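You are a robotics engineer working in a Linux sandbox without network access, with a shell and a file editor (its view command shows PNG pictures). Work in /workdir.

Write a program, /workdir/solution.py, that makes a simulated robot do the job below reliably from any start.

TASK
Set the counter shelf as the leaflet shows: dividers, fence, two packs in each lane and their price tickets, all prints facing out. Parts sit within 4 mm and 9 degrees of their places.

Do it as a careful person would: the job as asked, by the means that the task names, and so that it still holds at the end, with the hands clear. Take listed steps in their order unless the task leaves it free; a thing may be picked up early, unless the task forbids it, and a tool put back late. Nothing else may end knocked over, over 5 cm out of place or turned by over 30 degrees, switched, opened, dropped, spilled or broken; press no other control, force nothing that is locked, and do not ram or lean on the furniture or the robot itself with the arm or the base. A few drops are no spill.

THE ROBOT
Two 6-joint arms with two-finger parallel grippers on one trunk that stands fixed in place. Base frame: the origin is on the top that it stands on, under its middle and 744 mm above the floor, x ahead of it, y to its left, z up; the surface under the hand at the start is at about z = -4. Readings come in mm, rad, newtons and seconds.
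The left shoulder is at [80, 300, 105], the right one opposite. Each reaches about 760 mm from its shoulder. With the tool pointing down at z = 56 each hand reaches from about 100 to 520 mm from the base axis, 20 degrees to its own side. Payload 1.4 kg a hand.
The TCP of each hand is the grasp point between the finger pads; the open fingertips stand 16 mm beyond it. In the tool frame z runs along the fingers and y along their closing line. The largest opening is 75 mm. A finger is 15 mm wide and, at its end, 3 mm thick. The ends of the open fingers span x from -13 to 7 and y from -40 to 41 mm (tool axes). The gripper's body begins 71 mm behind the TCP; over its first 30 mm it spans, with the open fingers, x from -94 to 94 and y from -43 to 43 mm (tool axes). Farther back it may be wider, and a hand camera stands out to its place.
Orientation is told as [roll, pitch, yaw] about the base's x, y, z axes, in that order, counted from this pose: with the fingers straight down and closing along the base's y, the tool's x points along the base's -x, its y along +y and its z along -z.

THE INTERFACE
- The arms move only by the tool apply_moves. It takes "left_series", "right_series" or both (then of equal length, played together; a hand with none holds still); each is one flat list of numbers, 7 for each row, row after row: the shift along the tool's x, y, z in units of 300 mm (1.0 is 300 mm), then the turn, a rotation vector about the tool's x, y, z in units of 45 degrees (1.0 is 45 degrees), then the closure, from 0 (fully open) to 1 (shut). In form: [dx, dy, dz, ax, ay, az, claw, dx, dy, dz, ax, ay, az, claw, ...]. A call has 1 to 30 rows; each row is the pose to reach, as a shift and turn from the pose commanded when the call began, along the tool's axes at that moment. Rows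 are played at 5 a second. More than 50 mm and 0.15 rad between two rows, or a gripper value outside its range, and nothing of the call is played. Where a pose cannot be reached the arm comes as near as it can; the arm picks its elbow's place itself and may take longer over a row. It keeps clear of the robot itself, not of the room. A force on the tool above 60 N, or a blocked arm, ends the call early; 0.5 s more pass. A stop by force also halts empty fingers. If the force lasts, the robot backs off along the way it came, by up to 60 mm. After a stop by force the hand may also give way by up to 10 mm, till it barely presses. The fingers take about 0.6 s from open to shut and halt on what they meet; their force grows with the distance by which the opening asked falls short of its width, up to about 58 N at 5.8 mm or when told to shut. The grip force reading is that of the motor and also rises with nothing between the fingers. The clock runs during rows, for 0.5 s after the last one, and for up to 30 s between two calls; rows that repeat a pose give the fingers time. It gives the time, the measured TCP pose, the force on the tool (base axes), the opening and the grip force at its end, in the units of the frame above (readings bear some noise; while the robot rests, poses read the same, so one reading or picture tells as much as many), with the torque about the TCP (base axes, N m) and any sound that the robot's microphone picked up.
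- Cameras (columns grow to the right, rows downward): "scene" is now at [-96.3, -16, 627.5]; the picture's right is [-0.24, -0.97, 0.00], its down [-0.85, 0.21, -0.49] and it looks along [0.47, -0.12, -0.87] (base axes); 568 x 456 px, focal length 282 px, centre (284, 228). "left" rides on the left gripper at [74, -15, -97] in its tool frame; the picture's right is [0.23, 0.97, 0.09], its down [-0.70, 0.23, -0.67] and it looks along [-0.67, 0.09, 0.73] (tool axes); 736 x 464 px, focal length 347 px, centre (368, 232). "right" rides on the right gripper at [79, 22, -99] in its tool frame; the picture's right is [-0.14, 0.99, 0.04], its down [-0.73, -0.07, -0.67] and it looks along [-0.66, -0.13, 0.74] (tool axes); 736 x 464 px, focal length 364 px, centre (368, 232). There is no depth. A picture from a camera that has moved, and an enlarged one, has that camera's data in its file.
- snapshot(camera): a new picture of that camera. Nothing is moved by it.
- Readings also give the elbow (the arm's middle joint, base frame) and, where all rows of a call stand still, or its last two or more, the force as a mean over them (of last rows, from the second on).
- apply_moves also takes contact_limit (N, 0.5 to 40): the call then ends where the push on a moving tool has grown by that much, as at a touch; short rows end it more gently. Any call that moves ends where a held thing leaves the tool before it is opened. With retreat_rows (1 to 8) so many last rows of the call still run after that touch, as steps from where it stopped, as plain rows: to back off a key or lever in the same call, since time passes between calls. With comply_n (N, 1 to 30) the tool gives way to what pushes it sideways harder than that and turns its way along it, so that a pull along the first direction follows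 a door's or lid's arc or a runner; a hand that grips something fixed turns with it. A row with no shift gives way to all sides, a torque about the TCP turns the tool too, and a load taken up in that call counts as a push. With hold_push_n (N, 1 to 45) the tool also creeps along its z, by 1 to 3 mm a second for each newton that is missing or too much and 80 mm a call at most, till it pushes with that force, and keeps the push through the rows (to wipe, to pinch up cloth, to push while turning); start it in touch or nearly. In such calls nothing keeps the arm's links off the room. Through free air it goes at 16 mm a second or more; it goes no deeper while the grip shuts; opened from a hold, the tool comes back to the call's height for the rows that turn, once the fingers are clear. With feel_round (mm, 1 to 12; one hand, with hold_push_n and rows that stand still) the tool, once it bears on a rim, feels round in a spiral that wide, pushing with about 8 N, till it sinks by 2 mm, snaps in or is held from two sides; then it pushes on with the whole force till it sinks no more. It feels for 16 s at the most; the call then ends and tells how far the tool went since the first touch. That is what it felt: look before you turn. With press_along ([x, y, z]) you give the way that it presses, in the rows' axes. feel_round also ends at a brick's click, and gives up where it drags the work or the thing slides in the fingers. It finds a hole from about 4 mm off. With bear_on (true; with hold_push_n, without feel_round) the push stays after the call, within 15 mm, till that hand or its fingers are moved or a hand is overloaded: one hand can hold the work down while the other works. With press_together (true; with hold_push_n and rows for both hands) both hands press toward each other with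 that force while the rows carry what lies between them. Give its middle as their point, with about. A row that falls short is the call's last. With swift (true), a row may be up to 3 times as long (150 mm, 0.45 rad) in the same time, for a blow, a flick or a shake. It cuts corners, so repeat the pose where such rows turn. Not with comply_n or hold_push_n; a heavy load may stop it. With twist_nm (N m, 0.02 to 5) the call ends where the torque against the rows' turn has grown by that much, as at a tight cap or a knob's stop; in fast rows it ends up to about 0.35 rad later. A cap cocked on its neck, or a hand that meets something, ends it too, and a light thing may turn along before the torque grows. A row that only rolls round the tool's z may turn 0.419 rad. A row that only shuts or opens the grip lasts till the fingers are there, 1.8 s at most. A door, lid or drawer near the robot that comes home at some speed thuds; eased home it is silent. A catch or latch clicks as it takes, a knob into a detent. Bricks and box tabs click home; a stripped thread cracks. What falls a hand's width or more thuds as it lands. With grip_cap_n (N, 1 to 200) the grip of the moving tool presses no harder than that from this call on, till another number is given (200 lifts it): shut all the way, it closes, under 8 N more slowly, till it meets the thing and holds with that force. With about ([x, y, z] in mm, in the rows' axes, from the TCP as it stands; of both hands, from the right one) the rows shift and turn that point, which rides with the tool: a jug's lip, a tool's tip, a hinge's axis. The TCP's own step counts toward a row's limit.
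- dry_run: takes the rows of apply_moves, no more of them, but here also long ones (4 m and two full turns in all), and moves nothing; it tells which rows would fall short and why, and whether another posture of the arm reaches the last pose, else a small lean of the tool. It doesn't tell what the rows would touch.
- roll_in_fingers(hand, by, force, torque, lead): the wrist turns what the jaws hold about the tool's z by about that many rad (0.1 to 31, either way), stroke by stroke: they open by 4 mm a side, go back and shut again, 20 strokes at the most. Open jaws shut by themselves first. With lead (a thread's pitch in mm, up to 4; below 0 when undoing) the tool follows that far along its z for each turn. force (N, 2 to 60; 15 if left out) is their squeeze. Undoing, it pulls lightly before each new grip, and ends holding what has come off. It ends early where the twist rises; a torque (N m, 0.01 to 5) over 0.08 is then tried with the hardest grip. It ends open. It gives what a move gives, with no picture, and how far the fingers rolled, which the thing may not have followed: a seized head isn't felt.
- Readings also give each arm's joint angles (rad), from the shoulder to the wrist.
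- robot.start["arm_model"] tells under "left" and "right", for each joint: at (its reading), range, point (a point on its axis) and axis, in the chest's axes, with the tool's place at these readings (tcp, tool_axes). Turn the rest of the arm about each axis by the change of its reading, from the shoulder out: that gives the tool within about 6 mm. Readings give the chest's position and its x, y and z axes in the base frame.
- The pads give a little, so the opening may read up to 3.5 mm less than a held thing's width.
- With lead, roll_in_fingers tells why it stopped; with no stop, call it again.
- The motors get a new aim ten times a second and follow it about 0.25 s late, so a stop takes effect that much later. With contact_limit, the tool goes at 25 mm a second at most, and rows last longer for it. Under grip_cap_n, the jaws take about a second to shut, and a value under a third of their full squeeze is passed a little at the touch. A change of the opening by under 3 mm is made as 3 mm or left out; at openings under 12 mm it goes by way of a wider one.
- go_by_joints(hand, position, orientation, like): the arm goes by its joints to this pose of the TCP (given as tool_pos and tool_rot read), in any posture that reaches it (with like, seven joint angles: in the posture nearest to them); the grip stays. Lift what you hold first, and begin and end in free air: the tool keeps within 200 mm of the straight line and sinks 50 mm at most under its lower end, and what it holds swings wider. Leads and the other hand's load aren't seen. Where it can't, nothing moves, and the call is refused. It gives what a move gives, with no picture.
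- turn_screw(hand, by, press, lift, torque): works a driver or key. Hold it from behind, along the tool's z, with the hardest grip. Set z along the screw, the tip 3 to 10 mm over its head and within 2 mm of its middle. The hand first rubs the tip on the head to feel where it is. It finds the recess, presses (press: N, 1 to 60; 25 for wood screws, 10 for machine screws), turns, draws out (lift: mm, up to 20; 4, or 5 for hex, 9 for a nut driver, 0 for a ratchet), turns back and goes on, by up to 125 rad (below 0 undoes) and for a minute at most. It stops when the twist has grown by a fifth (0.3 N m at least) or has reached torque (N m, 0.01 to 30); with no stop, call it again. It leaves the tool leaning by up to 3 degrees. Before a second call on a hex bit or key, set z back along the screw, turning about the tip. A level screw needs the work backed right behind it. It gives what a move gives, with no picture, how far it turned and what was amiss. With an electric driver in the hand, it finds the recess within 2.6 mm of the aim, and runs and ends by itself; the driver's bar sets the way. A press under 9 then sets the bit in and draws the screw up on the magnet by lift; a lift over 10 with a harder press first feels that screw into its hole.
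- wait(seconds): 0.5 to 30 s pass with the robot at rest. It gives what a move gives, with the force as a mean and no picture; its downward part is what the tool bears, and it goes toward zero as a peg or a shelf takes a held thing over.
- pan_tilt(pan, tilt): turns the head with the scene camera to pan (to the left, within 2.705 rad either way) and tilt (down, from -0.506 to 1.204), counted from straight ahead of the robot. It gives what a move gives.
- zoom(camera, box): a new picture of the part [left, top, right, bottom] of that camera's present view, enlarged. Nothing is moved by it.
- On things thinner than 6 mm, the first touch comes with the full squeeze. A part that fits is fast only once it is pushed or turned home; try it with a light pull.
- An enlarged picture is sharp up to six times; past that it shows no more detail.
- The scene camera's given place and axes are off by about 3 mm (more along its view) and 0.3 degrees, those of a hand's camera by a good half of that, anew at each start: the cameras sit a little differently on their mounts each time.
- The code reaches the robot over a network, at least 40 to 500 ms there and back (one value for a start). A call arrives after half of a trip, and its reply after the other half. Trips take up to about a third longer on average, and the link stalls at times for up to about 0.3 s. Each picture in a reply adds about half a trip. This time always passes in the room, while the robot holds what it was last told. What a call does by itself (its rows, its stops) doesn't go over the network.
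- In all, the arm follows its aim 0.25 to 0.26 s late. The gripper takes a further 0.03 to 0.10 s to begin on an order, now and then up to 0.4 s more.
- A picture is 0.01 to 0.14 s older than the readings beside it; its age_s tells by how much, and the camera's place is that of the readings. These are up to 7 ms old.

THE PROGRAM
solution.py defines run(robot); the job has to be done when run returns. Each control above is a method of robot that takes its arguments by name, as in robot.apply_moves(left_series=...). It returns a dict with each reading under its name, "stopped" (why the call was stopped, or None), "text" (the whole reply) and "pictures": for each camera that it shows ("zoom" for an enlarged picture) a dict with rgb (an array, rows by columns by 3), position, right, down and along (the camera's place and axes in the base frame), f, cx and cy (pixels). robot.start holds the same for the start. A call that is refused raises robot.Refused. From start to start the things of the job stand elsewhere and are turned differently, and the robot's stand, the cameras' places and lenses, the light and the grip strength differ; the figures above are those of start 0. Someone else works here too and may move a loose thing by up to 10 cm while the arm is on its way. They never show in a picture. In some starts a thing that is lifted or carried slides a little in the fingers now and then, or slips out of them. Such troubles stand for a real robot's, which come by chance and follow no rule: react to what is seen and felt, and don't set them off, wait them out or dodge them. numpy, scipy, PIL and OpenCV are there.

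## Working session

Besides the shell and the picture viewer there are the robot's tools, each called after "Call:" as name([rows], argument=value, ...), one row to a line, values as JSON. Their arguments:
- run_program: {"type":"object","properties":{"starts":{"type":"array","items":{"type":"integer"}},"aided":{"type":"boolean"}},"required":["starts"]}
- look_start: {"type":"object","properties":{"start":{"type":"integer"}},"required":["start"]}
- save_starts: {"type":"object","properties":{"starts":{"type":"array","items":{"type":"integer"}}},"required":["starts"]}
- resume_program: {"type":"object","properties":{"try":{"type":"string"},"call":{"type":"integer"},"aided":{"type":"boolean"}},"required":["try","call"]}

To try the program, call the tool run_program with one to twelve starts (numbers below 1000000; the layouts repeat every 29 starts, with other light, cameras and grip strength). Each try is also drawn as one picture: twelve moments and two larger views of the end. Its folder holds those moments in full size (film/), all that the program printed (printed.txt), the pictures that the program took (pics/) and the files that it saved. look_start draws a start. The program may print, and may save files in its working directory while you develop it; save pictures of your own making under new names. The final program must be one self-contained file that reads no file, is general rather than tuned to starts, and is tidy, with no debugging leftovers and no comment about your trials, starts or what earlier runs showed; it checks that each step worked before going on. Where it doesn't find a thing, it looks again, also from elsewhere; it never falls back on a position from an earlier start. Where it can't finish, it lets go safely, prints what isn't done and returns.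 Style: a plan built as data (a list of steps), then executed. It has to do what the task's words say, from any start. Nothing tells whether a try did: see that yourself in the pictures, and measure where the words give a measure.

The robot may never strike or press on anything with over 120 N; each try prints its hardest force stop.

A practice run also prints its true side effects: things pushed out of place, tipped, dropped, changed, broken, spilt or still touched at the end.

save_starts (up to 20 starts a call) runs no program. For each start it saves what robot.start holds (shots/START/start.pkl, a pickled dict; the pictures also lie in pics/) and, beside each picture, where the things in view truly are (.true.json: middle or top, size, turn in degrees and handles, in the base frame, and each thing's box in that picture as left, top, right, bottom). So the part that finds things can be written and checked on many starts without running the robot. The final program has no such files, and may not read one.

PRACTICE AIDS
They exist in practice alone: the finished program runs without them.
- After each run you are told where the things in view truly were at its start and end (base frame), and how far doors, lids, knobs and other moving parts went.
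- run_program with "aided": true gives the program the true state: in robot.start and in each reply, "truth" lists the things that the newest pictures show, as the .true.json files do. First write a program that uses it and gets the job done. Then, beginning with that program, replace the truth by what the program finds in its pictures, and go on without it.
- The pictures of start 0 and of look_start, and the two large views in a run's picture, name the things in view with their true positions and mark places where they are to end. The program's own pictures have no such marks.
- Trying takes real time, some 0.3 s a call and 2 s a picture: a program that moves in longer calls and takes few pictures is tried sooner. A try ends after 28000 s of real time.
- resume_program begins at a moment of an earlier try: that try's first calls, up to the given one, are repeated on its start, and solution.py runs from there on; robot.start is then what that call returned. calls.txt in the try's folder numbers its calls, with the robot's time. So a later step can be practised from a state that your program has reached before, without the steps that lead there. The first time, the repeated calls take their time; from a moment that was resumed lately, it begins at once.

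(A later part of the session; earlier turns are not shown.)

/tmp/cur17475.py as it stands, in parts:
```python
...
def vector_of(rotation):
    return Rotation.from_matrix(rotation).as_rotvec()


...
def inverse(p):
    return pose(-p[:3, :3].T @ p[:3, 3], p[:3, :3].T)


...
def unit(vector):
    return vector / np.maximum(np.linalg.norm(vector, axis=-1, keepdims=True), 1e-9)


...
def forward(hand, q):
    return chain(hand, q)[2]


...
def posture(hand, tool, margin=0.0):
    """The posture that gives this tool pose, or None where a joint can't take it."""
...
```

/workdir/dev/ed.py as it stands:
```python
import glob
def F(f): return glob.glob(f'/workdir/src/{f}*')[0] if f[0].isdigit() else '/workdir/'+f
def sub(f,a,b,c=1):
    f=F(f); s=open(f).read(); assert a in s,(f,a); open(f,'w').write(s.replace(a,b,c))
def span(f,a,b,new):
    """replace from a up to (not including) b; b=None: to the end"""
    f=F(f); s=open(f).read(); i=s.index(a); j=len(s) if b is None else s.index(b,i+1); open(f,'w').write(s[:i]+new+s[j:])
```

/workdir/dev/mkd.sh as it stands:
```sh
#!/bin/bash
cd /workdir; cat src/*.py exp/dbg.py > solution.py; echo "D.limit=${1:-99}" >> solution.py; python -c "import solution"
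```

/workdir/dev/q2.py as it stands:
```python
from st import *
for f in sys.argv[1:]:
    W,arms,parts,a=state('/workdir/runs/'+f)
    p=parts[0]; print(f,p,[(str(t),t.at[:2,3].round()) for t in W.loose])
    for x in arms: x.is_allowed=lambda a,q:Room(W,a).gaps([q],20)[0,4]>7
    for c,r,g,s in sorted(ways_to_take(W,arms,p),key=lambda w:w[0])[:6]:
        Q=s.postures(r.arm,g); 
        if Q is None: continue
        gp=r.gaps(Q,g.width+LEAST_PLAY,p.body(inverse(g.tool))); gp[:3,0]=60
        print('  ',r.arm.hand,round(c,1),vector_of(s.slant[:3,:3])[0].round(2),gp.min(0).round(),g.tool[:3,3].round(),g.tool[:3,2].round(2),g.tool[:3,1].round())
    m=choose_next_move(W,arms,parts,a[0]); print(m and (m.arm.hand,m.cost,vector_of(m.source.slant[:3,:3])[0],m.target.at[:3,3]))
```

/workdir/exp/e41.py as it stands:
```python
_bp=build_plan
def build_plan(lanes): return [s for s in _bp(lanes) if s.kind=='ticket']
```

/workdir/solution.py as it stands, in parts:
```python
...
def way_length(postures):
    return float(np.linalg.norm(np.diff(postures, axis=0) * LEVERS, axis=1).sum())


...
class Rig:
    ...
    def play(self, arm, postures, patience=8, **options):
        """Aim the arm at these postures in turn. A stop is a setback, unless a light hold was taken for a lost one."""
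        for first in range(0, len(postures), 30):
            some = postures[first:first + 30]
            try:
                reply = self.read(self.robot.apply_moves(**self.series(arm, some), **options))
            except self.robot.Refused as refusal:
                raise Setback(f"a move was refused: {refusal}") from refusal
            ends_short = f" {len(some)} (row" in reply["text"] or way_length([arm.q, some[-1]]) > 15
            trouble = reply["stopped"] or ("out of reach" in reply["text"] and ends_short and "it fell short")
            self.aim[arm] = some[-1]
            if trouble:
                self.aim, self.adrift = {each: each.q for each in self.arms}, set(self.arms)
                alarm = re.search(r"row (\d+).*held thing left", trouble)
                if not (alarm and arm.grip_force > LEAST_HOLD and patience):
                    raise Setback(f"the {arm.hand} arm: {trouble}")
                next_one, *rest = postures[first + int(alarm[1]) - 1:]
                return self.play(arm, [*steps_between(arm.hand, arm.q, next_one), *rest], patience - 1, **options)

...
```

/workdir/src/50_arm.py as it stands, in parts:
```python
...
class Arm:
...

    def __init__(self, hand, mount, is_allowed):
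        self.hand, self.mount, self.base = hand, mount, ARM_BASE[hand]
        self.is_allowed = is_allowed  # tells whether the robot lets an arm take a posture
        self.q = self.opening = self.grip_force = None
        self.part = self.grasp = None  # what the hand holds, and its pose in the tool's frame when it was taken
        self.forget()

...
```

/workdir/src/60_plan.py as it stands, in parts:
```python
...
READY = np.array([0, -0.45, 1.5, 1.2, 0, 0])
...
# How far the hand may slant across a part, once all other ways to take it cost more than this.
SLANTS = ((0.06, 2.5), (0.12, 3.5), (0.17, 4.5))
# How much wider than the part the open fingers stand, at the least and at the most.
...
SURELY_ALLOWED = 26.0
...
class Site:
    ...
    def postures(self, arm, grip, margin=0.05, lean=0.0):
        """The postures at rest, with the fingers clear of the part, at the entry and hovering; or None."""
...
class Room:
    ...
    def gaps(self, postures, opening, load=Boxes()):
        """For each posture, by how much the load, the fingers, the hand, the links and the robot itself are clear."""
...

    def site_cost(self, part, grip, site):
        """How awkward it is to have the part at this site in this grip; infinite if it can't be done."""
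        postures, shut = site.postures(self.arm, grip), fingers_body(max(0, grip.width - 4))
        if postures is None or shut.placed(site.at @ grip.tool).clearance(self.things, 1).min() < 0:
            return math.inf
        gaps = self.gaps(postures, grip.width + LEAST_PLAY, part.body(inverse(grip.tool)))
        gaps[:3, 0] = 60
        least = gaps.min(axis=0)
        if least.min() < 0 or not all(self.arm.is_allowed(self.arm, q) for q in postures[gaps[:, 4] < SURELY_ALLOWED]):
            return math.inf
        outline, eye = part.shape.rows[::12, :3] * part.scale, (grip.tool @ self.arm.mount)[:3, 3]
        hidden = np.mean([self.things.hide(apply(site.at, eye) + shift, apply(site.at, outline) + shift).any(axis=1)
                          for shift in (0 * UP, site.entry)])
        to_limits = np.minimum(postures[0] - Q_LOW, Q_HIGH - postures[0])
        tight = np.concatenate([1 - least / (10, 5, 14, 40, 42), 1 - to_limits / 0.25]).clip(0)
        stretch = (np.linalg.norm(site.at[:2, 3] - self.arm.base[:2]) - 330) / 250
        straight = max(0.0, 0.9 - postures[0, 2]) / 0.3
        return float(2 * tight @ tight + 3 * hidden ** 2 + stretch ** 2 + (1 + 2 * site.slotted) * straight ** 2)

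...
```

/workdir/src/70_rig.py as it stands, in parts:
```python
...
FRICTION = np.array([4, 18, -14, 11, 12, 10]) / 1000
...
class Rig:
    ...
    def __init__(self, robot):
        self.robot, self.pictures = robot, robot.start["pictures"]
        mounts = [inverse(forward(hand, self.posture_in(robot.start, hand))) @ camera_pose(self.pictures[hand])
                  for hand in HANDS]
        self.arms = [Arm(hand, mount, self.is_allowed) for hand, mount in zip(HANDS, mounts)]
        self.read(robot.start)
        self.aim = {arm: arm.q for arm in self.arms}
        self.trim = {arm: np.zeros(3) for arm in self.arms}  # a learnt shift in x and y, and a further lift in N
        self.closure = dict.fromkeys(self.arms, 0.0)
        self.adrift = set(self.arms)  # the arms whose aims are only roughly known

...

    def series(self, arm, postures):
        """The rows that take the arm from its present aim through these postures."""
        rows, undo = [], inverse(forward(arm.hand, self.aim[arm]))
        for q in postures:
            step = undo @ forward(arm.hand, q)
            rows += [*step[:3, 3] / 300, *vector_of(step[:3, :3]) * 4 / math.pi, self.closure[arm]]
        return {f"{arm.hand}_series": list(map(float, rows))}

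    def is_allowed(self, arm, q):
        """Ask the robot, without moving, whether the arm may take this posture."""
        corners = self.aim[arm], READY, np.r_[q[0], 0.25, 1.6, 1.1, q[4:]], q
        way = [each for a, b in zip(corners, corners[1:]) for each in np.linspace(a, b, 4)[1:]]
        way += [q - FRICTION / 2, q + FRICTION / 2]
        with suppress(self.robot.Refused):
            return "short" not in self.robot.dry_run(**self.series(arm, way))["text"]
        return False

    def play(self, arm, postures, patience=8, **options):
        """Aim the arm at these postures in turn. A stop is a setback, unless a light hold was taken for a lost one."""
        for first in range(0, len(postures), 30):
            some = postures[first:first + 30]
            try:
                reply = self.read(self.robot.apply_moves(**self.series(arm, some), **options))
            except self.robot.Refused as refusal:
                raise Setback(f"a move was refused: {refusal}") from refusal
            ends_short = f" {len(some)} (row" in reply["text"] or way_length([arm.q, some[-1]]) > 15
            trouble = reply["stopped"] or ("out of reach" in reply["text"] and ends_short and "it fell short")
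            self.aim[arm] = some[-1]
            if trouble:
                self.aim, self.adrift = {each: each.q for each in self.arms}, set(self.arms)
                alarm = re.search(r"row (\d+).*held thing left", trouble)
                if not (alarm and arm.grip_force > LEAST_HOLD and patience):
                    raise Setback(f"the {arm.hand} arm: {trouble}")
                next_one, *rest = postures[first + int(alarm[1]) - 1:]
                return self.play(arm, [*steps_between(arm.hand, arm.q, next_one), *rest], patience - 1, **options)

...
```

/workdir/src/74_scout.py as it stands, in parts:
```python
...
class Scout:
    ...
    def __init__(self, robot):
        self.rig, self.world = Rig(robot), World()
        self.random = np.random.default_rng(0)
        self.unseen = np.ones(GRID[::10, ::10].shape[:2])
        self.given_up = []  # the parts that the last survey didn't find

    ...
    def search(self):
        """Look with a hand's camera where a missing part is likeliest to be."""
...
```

```bash
cd /workdir && grep -n "is_allowed" src/*.py dev/*.py exp/dbg.py | cut -c1-200; python3 - <<'E'
import sys; sys.path.insert(0,'dev')
from ed import *
span('70','    def series(','    def play(','''    def series(self, arm, postures):
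        """The rows that take the arm from its present aim through these postures."""
        rows, undo, turn = [], inverse(forward(arm.hand, self.aim[arm])), np.zeros(3)
        for q in postures:
            step = undo @ forward(arm.hand, q)
            last, turn = turn, vector_of(step[:3, :3])
            if np.linalg.norm(turn - last) > math.pi:  # past half a turn, go on counting the same way round
                turn -= 2 * math.pi * unit(turn)
            rows += [*step[:3, 3] / 300, *turn * 4 / math.pi, self.closure[arm]]
        return {f"{arm.hand}_series": list(map(float, rows))}

    def leeway(self, arm, q):
        """Ask the robot, without moving, what share of the friction's shake it lets the arm make in this posture."""
        corners = self.aim[arm], READY, np.r_[q[0], 0.25, 1.6, 1.1, q[4:]], q
        way = [each for a, b in zip(corners, corners[1:]) for each in np.linspace(a, b, 4)[1:]]
        shakes = [q + side * strength * FRICTION for strength in (0.5, 1, 1.5, 2) for side in (-1, 1)]
        with suppress(self.robot.Refused):
            short = re.search(r"short: row (\\d+)", self.robot.dry_run(**self.series(arm, way + shakes))["text"])
            return max(0, int(short[1]) - 1 - len(way)) // 2 / 4 if short else 1.0
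        return 0.0

''')
sub('70','self.is_allowed','self.leeway')
sub('50','''    def __init__(self, hand, mount, is_allowed):''','''    def __init__(self, hand, mount, leeway):''')
sub('50','''        self.is_allowed = is_allowed  # tells whether the robot lets an arm take a posture''','''        self.leeway = leeway  # tells how freely, from 0 to 1, the robot lets an arm move about a posture''')
sub('60','''        if least.min() < 0 or not all(self.arm.is_allowed(self.arm, q) for q in postures[gaps[:, 4] < SURELY_ALLOWED]):
            return math.inf
''','''        leeway = least.min() >= 0 and self.leeway(postures[gaps[:, 4] < SURELY_ALLOWED])
        if not leeway:
            return math.inf
''')
sub('60','''        tight = np.concatenate([1 - least / (10, 5, 14, 40, 42), 1 - to_limits / 0.25]).clip(0)
''','''        tight = np.r_[1 - least / (10, 5, 14, 40, 42), 1 - to_limits / 0.25, 2 * (1 - leeway)].clip(0)
''')
sub('60','''    def site_cost(self''','''    def leeway(self, postures):
        """The least leeway that the robot gives the arm in any of these postures."""
        least = 1.0
        for q in postures:
            least = least and min(least, self.arm.leeway(self.arm, q))
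        return least

    def site_cost(self''')
sub('60','SLANTS = ((0.06, 2.5), (0.12, 3.5), (0.17, 4.5))','SLANTS = ((0.06, 2.5), (0.15, 4.0), (0.26, 4.0))')
E
grep -n "is_allowed" src/*.py; cat src/74_scout.py
```

```text
src/50_arm.py:26:    def __init__(self, hand, mount, is_allowed):
src/50_arm.py:28:        self.is_allowed = is_allowed  # tells whether the robot lets an arm take a posture
src/60_plan.py:148:        if least.min() < 0 or not all(self.arm.is_allowed(self.arm, q) for q in postures[gaps[:, 4] < SURELY_ALLOWED]):
src/70_rig.py:30:        self.arms = [Arm(hand, mount, self.is_allowed) for hand, mount in zip(HANDS, mounts)]
src/70_rig.py:71:    def is_allowed(self, arm, q):
dev/q2.py:5:    for x in arms: x.is_allowed=lambda a,q:Room(W,a).gaps([q],20)[0,4]>7
dev/replay.py:42:    m.Arm.__getstate__=lambda s:{k:v for k,v in vars(s).items() if k!='is_allowed'}
dev/replay3.py:33:pre(Arm,'watch_part',lambda s,h,c,b:ev('hold',{k:(v.copy() if hasattr(v,'copy') else v) for k,v in vars(s).items() if k not in('is_allowed','part')},(s.part.kind,s.part.colour,None,s
dev/st.py:14:    for x in arms: x.is_allowed=lambda a,q:True
exp/dbg.py:109:    if isinstance(o,(World,Arm,Thing,Boxes,Shape,Grip,Move,Site)): return {'__c':type(o).__name__,'__id':id(o),**{k:_plain(v) for k,v in vars(o).items() if k!='is_allowed'}}


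# ---------------------------------------------------------------------------
# Going about and looking round
# ---------------------------------------------------------------------------

ENOUGH_SIGHTINGS, SURE = 5, 0.7
# The share of a part's edges that must show for it to be taken as seen, and for no wider search to be needed.
SUPPORT = {"pack": (0.6, 0.7), "ticket": (0.55, 0.65), "fence": (0.45, 0.75), "divider": (0.3, 0.5)}


class Scout:
    """Moves the arms through free air, and keeps what is known of the table up to date."""

    def __init__(self, robot):
        self.rig, self.world = Rig(robot), World()
        self.random = np.random.default_rng(0)
        self.unseen = np.ones(GRID[::10, ::10].shape[:2])
        self.given_up = []  # the parts that the last survey didn't find

    def go(self, arm, goal, margin=24.0):
        """Take one arm to a posture; the other one is parked first."""
        for other in self.rig.arms:
            if other is not arm and goal is not PARKED and way_length([other.q, PARKED]) > 40:
                self.go(other, PARKED)
        route = Room(self.world, arm).route(arm.q, goal, arm.opening, arm.load(), margin)
        if route is None:
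            raise Setback(f"the {arm.hand} arm finds no free way")
        self.rig.travel(arm, route)

    def arrive(self, arm, goal):
        """Go to a posture among the things. If the shelf looks amiss from there, make way for the scene camera."""
        self.go(arm, goal)
        self.watch_shelf()
        shelf, blockers = self.world.shelf, bodies(self.world.parts) + arm.load().placed(arm.tool()).grown(2.5)
        fit = Fit([self.look(arm)], shelf.shape, shelf.at, shelf.scale, freedom((1, 1, 1)), blockers=blockers).refine()
        if fit.seen > 100 and fit.support < 0.5:
            self.park()
            self.watch_shelf()
            self.go(arm, goal)

    def park(self):
        for arm in self.rig.arms:
            self.go(arm, PARKED)

    def line(self, arm, goal, pivot, step):
        """Postures on the straight way of the tool to a pose. Out of reach, it leans about the pivot (tool frame)."""
        start, postures = arm.tool(), []
        distance, angle = gap(start, goal)
        for share in np.linspace(0, 1, 2 + int(max(distance, 150 * angle) / step))[1:]:
            tool = between(start @ pose(pivot), goal @ pose(pivot), share)
            postures.append(arm.reach_leaning(tool @ pose(-pivot), tool[:3, 3], 0.4, 0.03))
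        if any(q is None for q in postures):
            raise Setback(f"the {arm.hand} arm can't reach")
        return postures

    def survey(self):
        """Find whatever is missing: with the scene camera, and then with the hands' cameras."""
        world = self.world
        self.park()
        for aside in (PARKED, STRETCHED):
            if aside is PARKED or world.missing:
                for arm in self.rig.arms:
                    self.rig.travel(arm, [arm.q, aside])
                view = world.balance(self.rig.sharp_overview())
                world.take_in_fixtures(view, self.rig.overview())
                if world.lanes:
                    self.take_in(view, 0.1)
        for arm in self.rig.arms:
            self.rig.travel(arm, [arm.q, PARKED])
        if not world.lanes:
            raise Setback("the shelf or its leaflet is not to be seen")
        for _ in range(6):
            if world.missing:
                self.search()
        self.given_up = world.missing

    def take_in(self, view, left):
        """Find parts in a view; so much is left of the chance that more are where it has looked."""
        self.world.take_in_parts(view)
        points = level(TABLE + 40, 10)
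        self.unseen[view.sees(points.reshape(-1, 3), bodies(self.world.known)).reshape(self.unseen.shape)] *= left

    def search(self):
        """Look with a hand's camera where a missing part is likeliest to be."""
        world, points = self.world, level(TABLE + 40, 10)
        weights = self.unseen * np.exp(-(np.linalg.norm(points - world.shelf.at[:3, 3], axis=-1) / 330) ** 2)
        if any(part.kind != "pack" for part in world.missing):
            weights *= 1 + 30 * world.racks[::10, ::10]
        weights[shadow(bodies((world.shelf, world.leaflet)) + world.walls, TABLE)[::10, ::10]] = 0
        weights[points[..., 0] < -60] = 0
        points, weights = points[weights > 0.02 * weights.max()], weights[weights > 0.02 * weights.max()]
        blockers = bodies(world.known)

        def merit(view):
            return weights @ (view.sees(points, blockers, 30) & (np.linalg.norm(points - view.eye, axis=1) < 420))

        self.take_in(self.look(self.go_to_lookout(merit)), 0.05)

    def hunt(self, part):
        """Look for a lost part round where it was last, and see to the things that it may have pushed."""
        world, last = self.world, part.last
        spot = np.array([*last[:2, 3], TABLE + 20])
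        part.last, part.front, part.top = None, 0.0, 0.0
        self.park()
        views = [world.balance(self.rig.close_view(Boxes(spot, np.eye(3), (BOUNCE, BOUNCE, 20))))]
        at = self.track_down(part, last, spot, views)
        if at is not None:
            world.take_in_fallen(part, at)
        for other in world.loose:
            if gap(other.at, pose(spot))[0] < BOUNCE:
                self.refit(other, views, 1.5)
        for view in views:
            world.note_facing(view, [part])

    def track_down(self, part, last, spot, views):
        """Add views from more and more sides, till they show the part at its last pose or two finds agree."""
        known, finds = self.world.known, []
        for _ in range(5):
            around = self.random.normal(spot, (80, 80, 0), (60, 3))
            views.append(self.look_anew(part.body(finds).grown(8).corners()[0] if finds else around, views))
            stayed = Fit(views, part.shape, last, part.scale, tumbling(part, last, 1.5), blockers=bodies(known))
            if part.shape.faint and stayed.search(500, 2).support > 0.65 and stayed.seen > 200:
                return stayed.at
            merit, at = find_anyhow(views, part, known, spot, [last, *finds])
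            if merit > (0.55 if part.shape.faint else 0.42) and finds and gap(finds[0], at)[0] < 6:
                return at
            finds = [at] if merit > 0.3 else []
        return None

    def look_anew(self, points, views):
        """A hand's view of these points, from a side from which the earlier views haven't shown them."""
        blockers = bodies(self.world.known)
        earlier = [(unit(view.eye - points), view.sees(points, blockers)) for view in views]

        def merit(view):
            sights = view.eye - points
            news = np.prod([np.where(seen, np.linalg.norm(unit(sights) - sight, axis=1).clip(max=0.8), 1)
                            for sight, seen in earlier], axis=0)
            return np.mean(view.sees(points, blockers, 40) * news / np.linalg.norm(sights, axis=1))

        return self.look(self.go_to_lookout(merit))

    def view_from(self, arm, q):
        """What the hand's camera would have in view in this posture."""
        return View(self.rig.pictures[arm.hand], arm.camera(q), POLE + fingers_body(arm.opening).placed(arm.tool(q)))

    def lookouts(self, arm, merit):
        """Postures with the hand well above everything, the best first, each with its merit."""
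        postures = self.random.uniform((-2, -0.6, 0.9, 0.7, -0.5, -1.9), (2, 0.7, 1.9, 1.45, 0.5, 1.9), (1200, 6))
        out = [(merit(q), q) for q, tool in zip(postures, map(arm.tool, postures))
               if 180 < tool[2, 3] < 280 and tool[2, 2] < -0.6]
        room, margin = Room(self.world, arm), 35 if arm.sightings else 59
        return ((value, q) for value, q in sorted(out, key=lambda each: -each[0])
                if np.all(room.gaps([q], arm.opening, arm.load()) >= (30, margin, margin - 3, 40, 10)))

    def go_to_lookout(self, merit):
        """Take the arm that can have the best view to where it has it. Returns that arm."""
        def best_of(arm):
            return *next(self.lookouts(arm, lambda q: merit(self.view_from(arm, q))), (-1, READY)), arm

        _, q, arm = max(map(best_of, self.rig.arms), key=lambda each: each[0])
        self.calibrate(arm)
        self.go(arm, q)
        return arm

    def calibrate(self, arm):
        """Let an arm learn where it truly is, by looking at the known things from varied postures."""
        points = self.world.scenery(self.world.known).rows[::12, :3]

        def merit(q):
            view = self.view_from(arm, q)
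            return np.sum(view.shows(points, 50) / np.linalg.norm(points - view.eye, axis=1).clip(330) ** 2)

        for _ in range(3 * ENOUGH_SIGHTINGS):
            sightings = arm.sightings
            if sightings >= ENOUGH_SIGHTINGS:
                return
            good = [q for _, q in itertools.islice(self.lookouts(arm, merit), 1 + 10 * sightings)] or [READY]
            self.go(arm, max(good, key=arm.doubt), 30 if sightings else 50)
            self.watch_shelf()
            self.look(arm)
            if arm.sightings == sightings < 3:
                arm.forget()
        raise Setback(f"the {arm.hand} arm can't tell where it is")

    def look(self, arm):
        """The hand's view, set right by the known things in it."""
        view, world = self.rig.hand_view(arm), self.world
        things = [thing for thing in world.known if arm.sightings < ENOUGH_SIGHTINGS or thing is not world.leaflet]
        arm.locate(view, world.scenery(things), 1.5)
        return world.balance(view)

    def look_at_shelf(self, arm):
        """The hand's view, set right by the shelf above all."""
        view, world = self.look(arm), self.world
        slotted = [part for part in world.seated if part.kind != "pack"]
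        if arm.locate(view, world.scenery([world.shelf, *slotted]), 0.3) is False:
            raise Setback("the hand's camera doesn't find the shelf")
        return view

    def watch_shelf(self):
        """Follow the shelf with the scene camera, whose view is returned."""
        world, shelf, before = self.world, self.world.shelf, self.world.shelf.at
        blockers = bodies(world.parts) + joined(arm.load().placed(arm.tool()) for arm in self.rig.arms)

        def fit_from(at, spread):
            return Fit([view], shelf.shape, at, shelf.scale, spread * freedom((1, 1, 0), (0, 0, 0.005)),
                       blockers=blockers.grown(1.5)).search(500, 2)

        view = self.rig.close_view(shelf.body().grown(10))
        fit = fit_from(before, 2)
        if fit.seen > 150 and fit.support < 0.65:
            view = world.balance(self.rig.close_view(shelf.body().grown(90)))
            guesses = [before @ pose((x, 0, 0)) for x in (0, -LANE_PITCH, LANE_PITCH)]
            fit = max((fit_from(at, 4) for at in guesses + header_guesses(view, shelf, shelf.scale)),
                      key=lambda each: (each.support - 0.3) * each.seen)
            if fit.support < 0.5:
                raise Setback("the scene camera doesn't find the shelf")
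        if fit.seen > 150:
            world.move_shelf(fit.at)
        distance, angle = gap(before, shelf.at)
        if distance + 140 * angle > 5:
            raise Setback("the shelf has been moved")
        return view

    def watch_loose_parts(self):
        """Note as missing the coloured parts that the scene camera no longer sees where they stood."""
        view = self.world.balance(self.rig.overview())
        for part in self.world.loose:
            blockers = bodies(self.world.known, [part])
            if (part.kind == "pack" and view.sees(part.body().corners()[0, 1::2], blockers).all()
                    and paint(view, part, part.at, blockers, 6)[0] < 0.5):
                self.world.put(part, None)

    def scene_view_of(self, part, at):
        return self.world.balance(self.rig.close_view(part.body(at).grown(70)))

    def refit(self, part, views, spread, guesses=()):
        """Correct a resting part's pose by these views. Returns whether they show it there; None if they can't."""
        blockers, guesses, (least, ample) = bodies(self.world.known, [part]), guesses or [part.at], SUPPORT[part.kind]
        rise = 0.3 + spread / 2 * (part.seat is None)
        standing = freedom((spread, spread, rise), (0.005, 0.005, spread / 2 / part.half[0]))

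        def fit_from(at, width):
            loose = tumbling(part, at, 0.7 * spread) if np.linalg.norm(lean_of(at)) > 0.06 else standing
            found = Fit(views, part.shape, at, part.scale, loose * (width, width, 1, 1, 1, width), blockers=blockers)
            found.search(800 * width, 3).support -= 0.04 * (width - 1)
            return found

        fits = [fit_from(at, 1) for at in guesses]
        if max(fit.support for fit in fits) < ample and any(fit.verdict is not None for fit in fits):
            fits += [fit_from(at, 3) for guess in guesses for at in part.ways_to_rest(guess)]
        fit = max(fits, key=lambda each: each.merit - self.world.is_taken(part, each.at))
        if fit.verdict is None:
            return None
        shaded = part.shape.faint and part.seat is not None  # white takes on the colour of the packs beside it
        coloured = shaded or any(paint(view, part, fit.at, blockers, 6)[0] > 0.5 for view in views)
        if fit.support < least or not coloured:
            return False
        self.world.put(part, fit.at)
        return True

    def look_closer(self, part, spread, guesses=()):
        """Look from elsewhere at a part that the last views didn't show. If it isn't there, it counts as lost."""
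        views = [self.inspect(part), self.scene_view_of(part, part.at)]
        if self.refit(part, views, spread, guesses) is False:
            self.world.put(part, None)
            raise Setback(f"the {part} didn't stay where it was put")
        return views

    def inspect(self, part):
        """A hand's view from where one of the part's faces is seen best."""
        corners = apply(part.at, SIGNS[1::2] * part.half * (1, 1, 0.3 if part.top > SURE else -0.6))
        blockers = bodies(self.world.known, [part])

        def merit(view):
            eye = apply(inverse(part.at), view.eye)
            return view.sees(corners, blockers, 40).mean() ** 3 * abs(eye[1]) / (eye @ eye)

        return self.look(self.go_to_lookout(merit))

    def check_facing(self, part):
        """Make sure which side of a part is its front, and which its top."""
        for _ in range(4):
            unsure = [each for each in self.world.loose
                      if each.kind in PRINTED_BANDS and min(each.front, each.top) < SURE]
            if part in unsure:
                view = self.inspect(part)
                self.world.note_facing(view, [each for each in unsure if self.refit(each, [view], 1.5)])

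    def review(self):
        """Measure anew where the parts in the shelf are, from above and with the scene camera."""
        world, shelf = self.world, self.world.shelf
        points, blockers = apply(shelf.at, shelf.shape.rows[::12, :3] * shelf.scale), bodies(world.known).grown(-1)

        def merit(view):
            return view.sees(points, blockers, 20).mean() ** 2 / np.linalg.norm(view.eye - shelf.at[:3, 3])

        views = [self.look_at_shelf(self.go_to_lookout(merit))]
        self.park()
        views.append(world.balance(self.watch_shelf()))
        for part in world.seated:
            spread, before = 2.0 if part.kind == "pack" else 0.5, part.at
            if self.refit(part, views, spread) is False or gap(before, part.at)[0] > 3:
                self.look_closer(part, spread, [before, part.at])
```

```bash
cd /workdir && python3 - <<'E'
import sys; sys.path.insert(0,'dev')
from ed import *
sub('70','''            ends_short = f" {len(some)} (row" in reply["text"] or way_length([arm.q, some[-1]]) > 15
            trouble = reply["stopped"] or ("out of reach" in reply["text"] and ends_short and "it fell short")
            self.aim[arm] = some[-1]
''','''            self.aim[arm], trouble = some[-1], reply["stopped"]
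            if "out of reach" in reply["text"]:
                self.adrift.add(arm)
                if f" {len(some)} (row" in reply["text"] or way_length([arm.q, some[-1]]) > 15:
                    trouble = trouble or "it fell short"
''')
sub('70','''"""Ask the robot, without moving, what share of the friction's shake it lets the arm make in this posture."""''','''"""Ask the robot, without moving, how freely (from 0 to 1) it lets the arm shake in this posture."""''')
for f in ('dev/q2.py','dev/replay.py','dev/st.py','exp/dbg.py'): sub(f,'is_allowed','leeway',9)
E
cat src/*.py exp/e42.py > solution.py; python3 -c "import solution"
```

```text
(no output)
```

Call:
run_program(starts=[203], aided=true)

```text
start 203: the program ran to its end; ended at 58 s after 94 calls; force stops 0; side effects: none; picture: runs/071_start203/film.png
truly, at the start (base frame, mm): counter shelf middle [297.0, -155.0, 56.0], turned 176.0 degrees; shelf divider middle [192.0, 202.0, 23.0], turned -93.0 degrees; shelf divider middle [203.0, 166.0, 23.0], turned -94.0 degrees; shelf divider middle [196.0, 133.0, 23.0], turned -89.0 degrees; front fence middle [140.0, -96.0, 17.0], turned -94.0 degrees; tape pack middle [251.0, -270.0, 33.0], turned 116.0 degrees; tape pack middle [66.0, 111.0, 33.0], turned 29.0 degrees; crayon box middle [-25.0, -228.0, 40.0], turned 33.0 degrees; crayon box middle [410.0, -415.0, 40.0], turned 101.0 degrees; yellow price ticket middle [147.0, -311.0, 17.0], turned -98.0 degrees; chalk box middle [231.0, 269.0, 36.0], turned -44.0 degrees; chalk box middle [66.0, -142.0, 36.0], turned 41.0 degrees; glue stick pack middle [293.0, 123.0, 38.0], turned 116.0 degrees; glue stick pack middle [198.0, -506.0, 38.0], turned 161.0 degrees;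 orange price ticket middle [176.0, -322.0, 17.0], turned 86.0 degrees; tester sign middle [433.0, 383.0, 53.0], turned -94.0 degrees
truly, at the end (base frame, mm):
```

```bash
cd /workdir && tail -n +18 runs/071_start203/leeway.txt | sed -E "s/'([0-9]+)[0-9, ]*'/\1/g"
```

```text
20 [0.25, 4.0, -0.47, 1.0, [14.0, 2.0, 16.0, 51.0, 8.0], 1000000000.0] ['ok', 18]
20 [0.25, 14.0, -0.47, 1.0, [13.0, 1.0, 20.0, 50.0, 8.0], 1000000000.0] ['ok', 20]
20 [0.25, -6.0, -0.47, 1.0, [15.0, 2.0, 9.0, 52.0, 7.0], 1000000000.0] [16, 16]
20 [0.33, 10.0, 0.0, 1.0, [20.0, 5.0, 5.0, 55.0, 18.0], 2.3] [18, 20]
20 [0.33, 1.0, -0.17, 1.0, [16.0, 7.0, 12.0, 55.0, 16.0], 1.7] [18, 20]
20 [0.33, 11.0, -0.17, 1.0, [14.0, 4.0, 16.0, 55.0, 19.0], 1.6] ['ok', 'ok']
20 [0.33, -9.0, -0.17, 1.0, [18.0, 1.0, 2.0, 55.0, 14.0], 4.4] [18, 20]
20 [0.33, 3.0, -0.34, 1.0, [14.0, 4.0, 16.0, 55.0, 10.0], 2.1] ['ok', 20]
20 [0.33, 13.0, -0.34, 1.0, [12.0, 1.0, 18.0, 55.0, 13.0], 3.0] ['ok', 'ok']
20 [0.33, -7.0, -0.34, 1.0, [15.0, 1.0, 16.0, 55.0, 10.0], 3.4] [20, 20]
20 [0.33, 4.0, -0.47, 1.0, [14.0, 1.0, 18.0, 43.0, 8.0], 1000000000.0] ['ok', 'ok']
20 [0.33, 14.0, -0.47, 1.0, [12.0, 1.0, 22.0, 43.0, 10.0], 1000000000.0] ['ok', 'ok']
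20 [0.33, 5.0, -0.57, 1.0, [14.0, -1.0, 8.0, 20.0, 8.0], 1000000000.0] ['ok', 'ok']
20 [-0.15, 0.0, 0.0, -1.0, [25.0, 6.0, 0.0, 14.0, 1.0], 5.6] [9, 18]
20 [-0.15, 10.0, 0.0, -1.0, [25.0, 8.0, -1.0, 13.0, 1.0], 1000000000.0] [9, 18]
20 [-0.15, 1.0, -0.17, -1.0, [25.0, 5.0, -1.0, 32.0, 6.0], 1000000000.0] [9, 12]
20 [-0.15, 11.0, -0.17, -1.0, [25.0, 9.0, -1.0, 52.0, 7.0], 1000000000.0] [9, 12]
20 [-0.15, -9.0, -0.17, -1.0, [25.0, 2.0, -0.0, 22.0, 5.0], 1000000000.0] [9, 14]
20 [-0.15, -7.0, -0.34, -1.0, [25.0, 3.0, -1.0, 55.0, 3.0], 1000000000.0] [9, 12]
20 [-0.25, 10.0, 0.0, -1.0, [25.0, 8.0, 9.0, -1.0, 11.0], 1000000000.0] [20, 'ok']
20 [-0.25, 1.0, -0.17, -1.0, [25.0, 5.0, 9.0, 34.0, 15.0], 2.1] [16, 'ok']
20 [-0.25, 11.0, -0.17, -1.0, [25.0, 9.0, 9.0, 52.0, 16.0], 2.0] [16, 20]
20 [-0.25, -9.0, -0.17, -1.0, [25.0, 2.0, 8.0, 17.0, 14.0], 3.8] [20, 'ok']
20 [-0.33, 10.0, 0.0, -1.0, [25.0, 7.0, 13.0, 3.0, 19.0], 3.3] ['ok', 'ok']
20 [-0.33, 1.0, -0.17, -1.0, [25.0, 4.0, 16.0, 35.0, 22.0], 1.4] ['ok', 'ok']
20 [-0.33, 11.0, -0.17, -1.0, [25.0, 7.0, 16.0, 52.0, 23.0], 1.3] ['ok', 'ok']
20 [-0.33, -9.0, -0.17, -1.0, [25.0, 1.0, 8.0, 18.0, 22.0], 3.6] ['ok', 'ok']
```

```bash
cd /workdir && sed -i 's/(0.15, 4.0), (0.26, 4.0))/(0.15, 4.0), (0.28, 4.0))/' src/60_plan.py && bash dev/mkd.sh; cat exp/e41.py >> solution.py; echo "D.most=900" >> solution.py
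```

```text
(no output)
```

Call:
run_program(starts=[203,58,87,116], aided=true)

```text
start 203: the program ran to its end; ended at 711 s after 664 calls; force stops 0; side effects: none; picture: runs/072_start203/film.png
truly, at the start (base frame, mm): counter shelf middle [297.0, -155.0, 56.0], turned 176.0 degrees; shelf divider middle [192.0, 202.0, 23.0], turned -93.0 degrees; shelf divider middle [203.0, 166.0, 23.0], turned -94.0 degrees; shelf divider middle [196.0, 133.0, 23.0], turned -89.0 degrees; front fence middle [140.0, -96.0, 17.0], turned -94.0 degrees; tape pack middle [251.0, -270.0, 33.0], turned 116.0 degrees; tape pack middle [66.0, 111.0, 33.0], turned 29.0 degrees; crayon box middle [-25.0, -228.0, 40.0], turned 33.0 degrees; crayon box middle [410.0, -415.0, 40.0], turned 101.0 degrees; yellow price ticket middle [147.0, -311.0, 17.0], turned -98.0 degrees; chalk box middle [231.0, 269.0, 36.0], turned -44.0 degrees; chalk box middle [66.0, -142.0, 36.0], turned 41.0 degrees; glue stick pack middle [293.0, 123.0, 38.0], turned 116.0 degrees; glue stick pack middle [198.0, -506.0, 38.0], turned 161.0 degrees; orange price ticket middle [176.0, -322.0, 17.0], turned 86.0 degrees; tester sign middle [433.0, 383.0, 53.0], turned -94.0 degrees
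truly, at the end (base frame, mm): counter shelf middle [296.0, -155.0, 56.0], turned 176.0 degrees; front fence middle [140.0, -96.0, 17.0], turned -94.0 degrees; tape pack middle [251.0, -270.0, 33.0], turned 116.0 degrees; red price ticket middle [395.0, -106.0, 27.0], turned 176.0 degrees; crayon box middle [410.0, -415.0, 40.0], turned 101.0 degrees; yellow price ticket middle [331.0, -102.0, 27.0], turned 176.0 degrees; chalk box middle [66.0, -142.0, 36.0], turned 41.0 degrees; blue price ticket middle [268.0, -98.0, 27.0], turned 176.0 degrees; glue stick pack middle [198.0, -506.0, 38.0], turned 161.0 degrees; orange price ticket middle [204.0, -94.0, 27.0], turned 176.0 degrees
cpu 45 calls 660
judge 3 ['orange ticket None']

start 58: the program ran to its end; ended at 441 s after 618 calls; force stops 0; side effects: none; picture: runs/072_start58/film.png
truly, at the start (base frame, mm): counter shelf middle [297.0, -155.0, 56.0], turned 176.0 degrees; shelf divider middle [192.0, 202.0, 23.0], turned -93.0 degrees; shelf divider middle [203.0, 166.0, 23.0], turned -94.0 degrees; shelf divider middle [196.0, 133.0, 23.0], turned -89.0 degrees; front fence middle [140.0, -96.0, 17.0], turned -94.0 degrees; tape pack middle [251.0, -270.0, 33.0], turned 116.0 degrees; tape pack middle [66.0, 111.0, 33.0], turned 29.0 degrees; crayon box middle [-25.0, -228.0, 40.0], turned 33.0 degrees; crayon box middle [410.0, -415.0, 40.0], turned 101.0 degrees; yellow price ticket middle [147.0, -311.0, 17.0], turned -98.0 degrees; chalk box middle [231.0, 269.0, 36.0], turned -44.0 degrees; chalk box middle [66.0, -142.0, 36.0], turned 41.0 degrees; glue stick pack middle [293.0, 123.0, 38.0], turned 116.0 degrees; glue stick pack middle [198.0, -506.0, 38.0],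 turned 161.0 degrees; orange price ticket middle [176.0, -322.0, 17.0], turned 86.0 degrees; tester sign middle [433.0, 383.0, 53.0], turned -94.0 degrees
truly, at the end (base frame, mm): counter shelf middle [297.0, -155.0, 56.0], turned 176.0 degrees; shelf divider middle [192.0, 202.0, 23.0], turned -93.0 degrees; shelf divider middle [203.0, 166.0, 23.0], turned -94.0 degrees; shelf divider middle [196.0, 133.0, 23.0], turned -89.0 degrees; front fence middle [140.0, -96.0, 17.0], turned -94.0 degrees; tape pack middle [251.0, -270.0, 33.0], turned 116.0 degrees; red price ticket middle [397.0, -106.0, 27.0], turned 176.0 degrees; crayon box middle [410.0, -415.0, 40.0], turned 101.0 degrees; yellow price ticket middle [333.0, -102.0, 27.0], turned 177.0 degrees; chalk box middle [66.0, -142.0, 36.0], turned 41.0 degrees; blue price ticket middle [268.0, -98.0, 27.0], turned 176.0 degrees; orange price ticket middle [205.0, -94.0, 27.0], turned 176.0 degrees
cpu 47 calls 614
judge 3 ['orange ticket None']

start 87: the program ran to its end; ended at 397 s after 635 calls; force stops 0; side effects: none; picture: runs/072_start87/film.png
truly, at the start (base frame, mm): counter shelf middle [297.0, -155.0, 56.0], turned 176.0 degrees; shelf divider middle [192.0, 202.0, 23.0], turned -93.0 degrees; shelf divider middle [203.0, 166.0, 23.0], turned -94.0 degrees; shelf divider middle [196.0, 133.0, 23.0], turned -89.0 degrees; front fence middle [140.0, -96.0, 17.0], turned -94.0 degrees; tape pack middle [251.0, -270.0, 33.0], turned 116.0 degrees; tape pack middle [66.0, 111.0, 33.0], turned 29.0 degrees; crayon box middle [-25.0, -228.0, 40.0], turned 33.0 degrees; crayon box middle [410.0, -415.0, 40.0], turned 101.0 degrees; yellow price ticket middle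 [147.0, -311.0, 17.0], turned -98.0 degrees; chalk box middle [231.0, 269.0, 36.0], turned -44.0 degrees; chalk box middle [66.0, -142.0, 36.0], turned 41.0 degrees; glue stick pack middle [293.0, 123.0, 38.0], turned 116.0 degrees; glue stick pack middle [198.0, -506.0, 38.0], turned 161.0 degrees; orange price ticket middle [176.0, -322.0, 17.0], turned 86.0 degrees; tester sign middle [433.0, 383.0, 53.0], turned -94.0 degrees
truly, at the end (base frame, mm): counter shelf middle [297.0, -155.0, 56.0], turned 176.0 degrees; shelf divider middle [192.0, 202.0, 23.0], turned -93.0 degrees; shelf divider middle [203.0, 166.0, 23.0], turned -94.0 degrees; shelf divider middle [196.0, 133.0, 23.0], turned -89.0 degrees; front fence middle [140.0, -96.0, 17.0], turned -94.0 degrees; tape pack middle [251.0, -270.0, 33.0], turned 116.0 degrees; red price ticket middle [396.0, -107.0, 27.0], turned 176.0 degrees; crayon box middle [410.0, -415.0, 40.0], turned 101.0 degrees; yellow price ticket middle [332.0, -102.0, 27.0], turned 176.0 degrees; chalk box middle [66.0, -142.0, 36.0], turned 41.0 degrees; blue price ticket middle [268.0, -98.0, 27.0], turned 176.0 degrees; orange price ticket middle [205.0, -94.0, 27.0], turned 176.0 degrees
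cpu 44 calls 631
judge 3 ['orange ticket None']

start 116: the program ran to its end; ended at 1244 s after 2704 calls; force stops 0; side effects: none; picture: runs/072_start116/film.png
truly, at the start (base frame, mm): counter shelf middle [297.0, -155.0, 56.0], turned 176.0 degrees; shelf divider middle [192.0, 202.0, 23.0], turned -93.0 degrees; shelf divider middle [203.0, 166.0, 23.0], turned -94.0 degrees; shelf divider middle [196.0, 133.0, 23.0], turned -89.0 degrees; front fence middle [140.0, -96.0, 17.0], turned -94.0 degrees; tape pack middle [251.0, -270.0, 33.0], turned 116.0 degrees; tape pack middle [66.0, 111.0, 33.0], turned 29.0 degrees; crayon box middle [-25.0, -228.0, 40.0], turned 33.0 degrees; crayon box middle [410.0, -415.0, 40.0], turned 101.0 degrees; yellow price ticket middle [147.0, -311.0, 17.0], turned -98.0 degrees; chalk box middle [231.0, 269.0, 36.0], turned -44.0 degrees; chalk box middle [66.0, -142.0, 36.0], turned 41.0 degrees; glue stick pack middle [293.0, 123.0, 38.0], turned 116.0 degrees; glue stick pack middle [198.0, -506.0, 38.0], turned 161.0 degrees; orange price ticket middle [176.0, -322.0, 17.0], turned 86.0 degrees; tester sign middle [433.0, 383.0, 53.0], turned -94.0 degrees
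truly, at the end (base frame, mm): counter shelf middle [297.0, -155.0, 56.0], turned 176.0 degrees; shelf divider middle [192.0, 202.0, 23.0], turned -93.0 degrees; shelf divider middle [203.0, 166.0, 23.0], turned -94.0 degrees; shelf divider middle [196.0, 133.0, 23.0], turned -89.0 degrees; front fence middle [140.0, -96.0, 17.0], turned -94.0 degrees; tape pack middle [254.0, 1.0, 33.0], turned -179.0 degrees; tape pack middle [66.0, 111.0, 33.0], turned 29.0 degrees; red price ticket middle [397.0, -107.0, 27.0], turned 176.0 degrees; crayon box middle [410.0, -415.0, 40.0], turned 101.0 degrees; yellow price ticket middle [147.0, -311.0, 17.0], turned -98.0 degrees; chalk box middle [231.0, 269.0, 36.0], turned -44.0 degrees; blue price ticket middle [268.0, -98.0, 27.0], turned 176.0 degrees; glue stick pack middle [293.0, 123.0, 38.0], turned 116.0 degrees; orange price ticket middle [205.0, -94.0, 27.0], turned 176.0 degrees
cpu 160 calls 2700
judge 2 ['yellow ticket ([170.8, 221.7, -9.1], 86.0, 0)', 'orange ticket None']
```

```bash
cd /workdir && for s in 203 58 87 116; do echo == $s; grep "MOVE\|PRINT" runs/072_start$s/log.txt | cut -c1-170 | uniq -f2 | head -20; done
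```

```text
== 203
   166 c161 MOVE red ticket ('right', 'relay', 6.7, [175.0, -399.0], [256.0, 0.0], 'z', [0.17, 0.0, -0.98], 'y', [0.0, 1.0, 0.0])
   277 c199 MOVE red ticket ('right', 'shelf', 0.4, [256.0, -0.0], [404.0, -109.0], 'z', [-0.34, 0.0, -0.94], 'y', [0.0, -1.0, 0.0])
   369 c346 MOVE yellow ticket ('right', 'shelf', 3.3, [152.0, -314.0], [340.0, -104.0], 'z', [-0.17, 0.0, -0.98], 'y', [0.0, -1.0, 0.0])
   477 c453 MOVE blue ticket ('right', 'shelf', 2.2, [129.0, -397.0], [275.0, -100.0], 'z', [0.17, 0.0, -0.98], 'y', [0.0, -1.0, 0.0])
   570 c624 MOVE orange ticket ('right', 'shelf', 1.6, [181.0, -325.0], [210.0, -96.0], 'z', [0.17, 0.0, -0.98], 'y', [0.0, -1.0, 0.0])
   705 c660 PRINT The shelf is set as the leaflet shows.
== 58
   116 c102 MOVE red ticket ('right', 'relay', 7.4, [169.0, -400.0], [256.0, 0.0], 'z', [0.0, 0.0, -1.0], 'y', [0.0, 1.0, 0.0])
   177 c137 MOVE red ticket ('right', 'shelf', 0.4, [256.0, -0.0], [396.0, -111.0], 'z', [-0.34, 0.0, -0.94], 'y', [0.0, -1.0, 0.0])
   230 c295 MOVE yellow ticket ('right', 'shelf', 3.2, [147.0, -314.0], [332.0, -107.0], 'z', [-0.17, 0.0, -0.98], 'y', [0.0, -1.0, 0.0])
   293 c403 MOVE blue ticket ('right', 'shelf', 2.5, [124.0, -396.0], [269.0, -102.0], 'z', [0.17, 0.0, -0.98], 'y', [0.0, -1.0, 0.0])
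   351 c574 MOVE orange ticket ('right', 'shelf', 2.1, [175.0, -325.0], [205.0, -98.0], 'z', [0.17, 0.0, -0.98], 'y', [0.0, -1.0, 0.0])
   438 c614 PRINT The shelf is set as the leaflet shows.
== 87
   106 c168 MOVE red ticket ('right', 'relay', 7.0, [166.0, -400.0], [256.0, 0.0], 'z', [0.0, 0.0, -1.0], 'y', [0.0, 1.0, 0.0])
   168 c203 MOVE red ticket ('right', 'shelf', 0.4, [256.0, -0.0], [394.0, -106.0], 'z', [-0.34, 0.0, -0.94], 'y', [0.0, -1.0, 0.0])
   212 c311 MOVE yellow ticket ('right', 'shelf', 3.3, [142.0, -314.0], [330.0, -102.0], 'z', [-0.17, 0.0, -0.98], 'y', [0.0, -1.0, 0.0])
   265 c419 MOVE blue ticket ('right', 'shelf', 2.5, [120.0, -397.0], [265.0, -98.0], 'z', [0.17, 0.0, -0.98], 'y', [0.0, -1.0, 0.0])
   319 c594 MOVE orange ticket ('right', 'shelf', 1.7, [171.0, -325.0], [201.0, -93.0], 'z', [0.17, 0.0, -0.98], 'y', [0.0, -1.0, 0.0])
   394 c631 PRINT The shelf is set as the leaflet shows.
== 116
   135 c167 MOVE red ticket ('right', 'relay', 7.4, [170.0, -397.0], [256.0, 0.0], 'z', [0.0, 0.0, -1.0], 'y', [0.0, 1.0, 0.0])
   219 c202 MOVE red ticket ('right', 'shelf', 0.4, [256.0, -1.0], [398.0, -107.0], 'z', [-0.34, 0.0, -0.94], 'y', [0.0, -1.0, 0.0])
   277 c332 MOVE yellow ticket ('right', 'shelf', 3.4, [147.0, -312.0], [334.0, -102.0], 'z', [-0.17, 0.0, -0.98], 'y', [0.0, -1.0, 0.0])
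   311 c340 PRINT Setback: the yellow ticket is not where it was.
   382 c485 MOVE yellow ticket ('right', 'relay', 2.6, [252.0, -271.0], [256.0, 0.0], 'z', [0.17, 0.0, -0.98], 'y', [0.0, -1.0, 0.0])
   502 c580 MOVE yellow ticket None
   502 c580 PRINT Setback: no way is found to bring the yellow ticket to its place.
   502 c632 MOVE yellow ticket None
   502 c632 PRINT Setback: no way is found to bring the yellow ticket to its place.
   502 c684 MOVE yellow ticket None
   502 c684 PRINT Setback: no way is found to bring the yellow ticket to its place.
   502 c736 MOVE yellow ticket None
   502 c736 PRINT Setback: no way is found to bring the yellow ticket to its place.
   502 c882 MOVE blue ticket ('right', 'shelf', 4.6, [125.0, -394.0], [270.0, -98.0], 'z', [0.0, 0.0, -1.0], 'y', [0.0, -1.0, 0.0])
   666 c1053 MOVE orange ticket ('right', 'shelf', 1.6, [176.0, -322.0], [206.0, -94.0], 'z', [0.17, 0.0, -0.98], 'y', [0.0, -1.0, 0.0])
   764 c1248 MOVE yellow ticket None
   764 c1248 PRINT Setback: no way is found to bring the yellow ticket to its place.
   764 c1408 MOVE yellow ticket None
   764 c1408 PRINT Setback: no way is found to bring the yellow ticket to its place.
   764 c1568 MOVE yellow ticket None
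```

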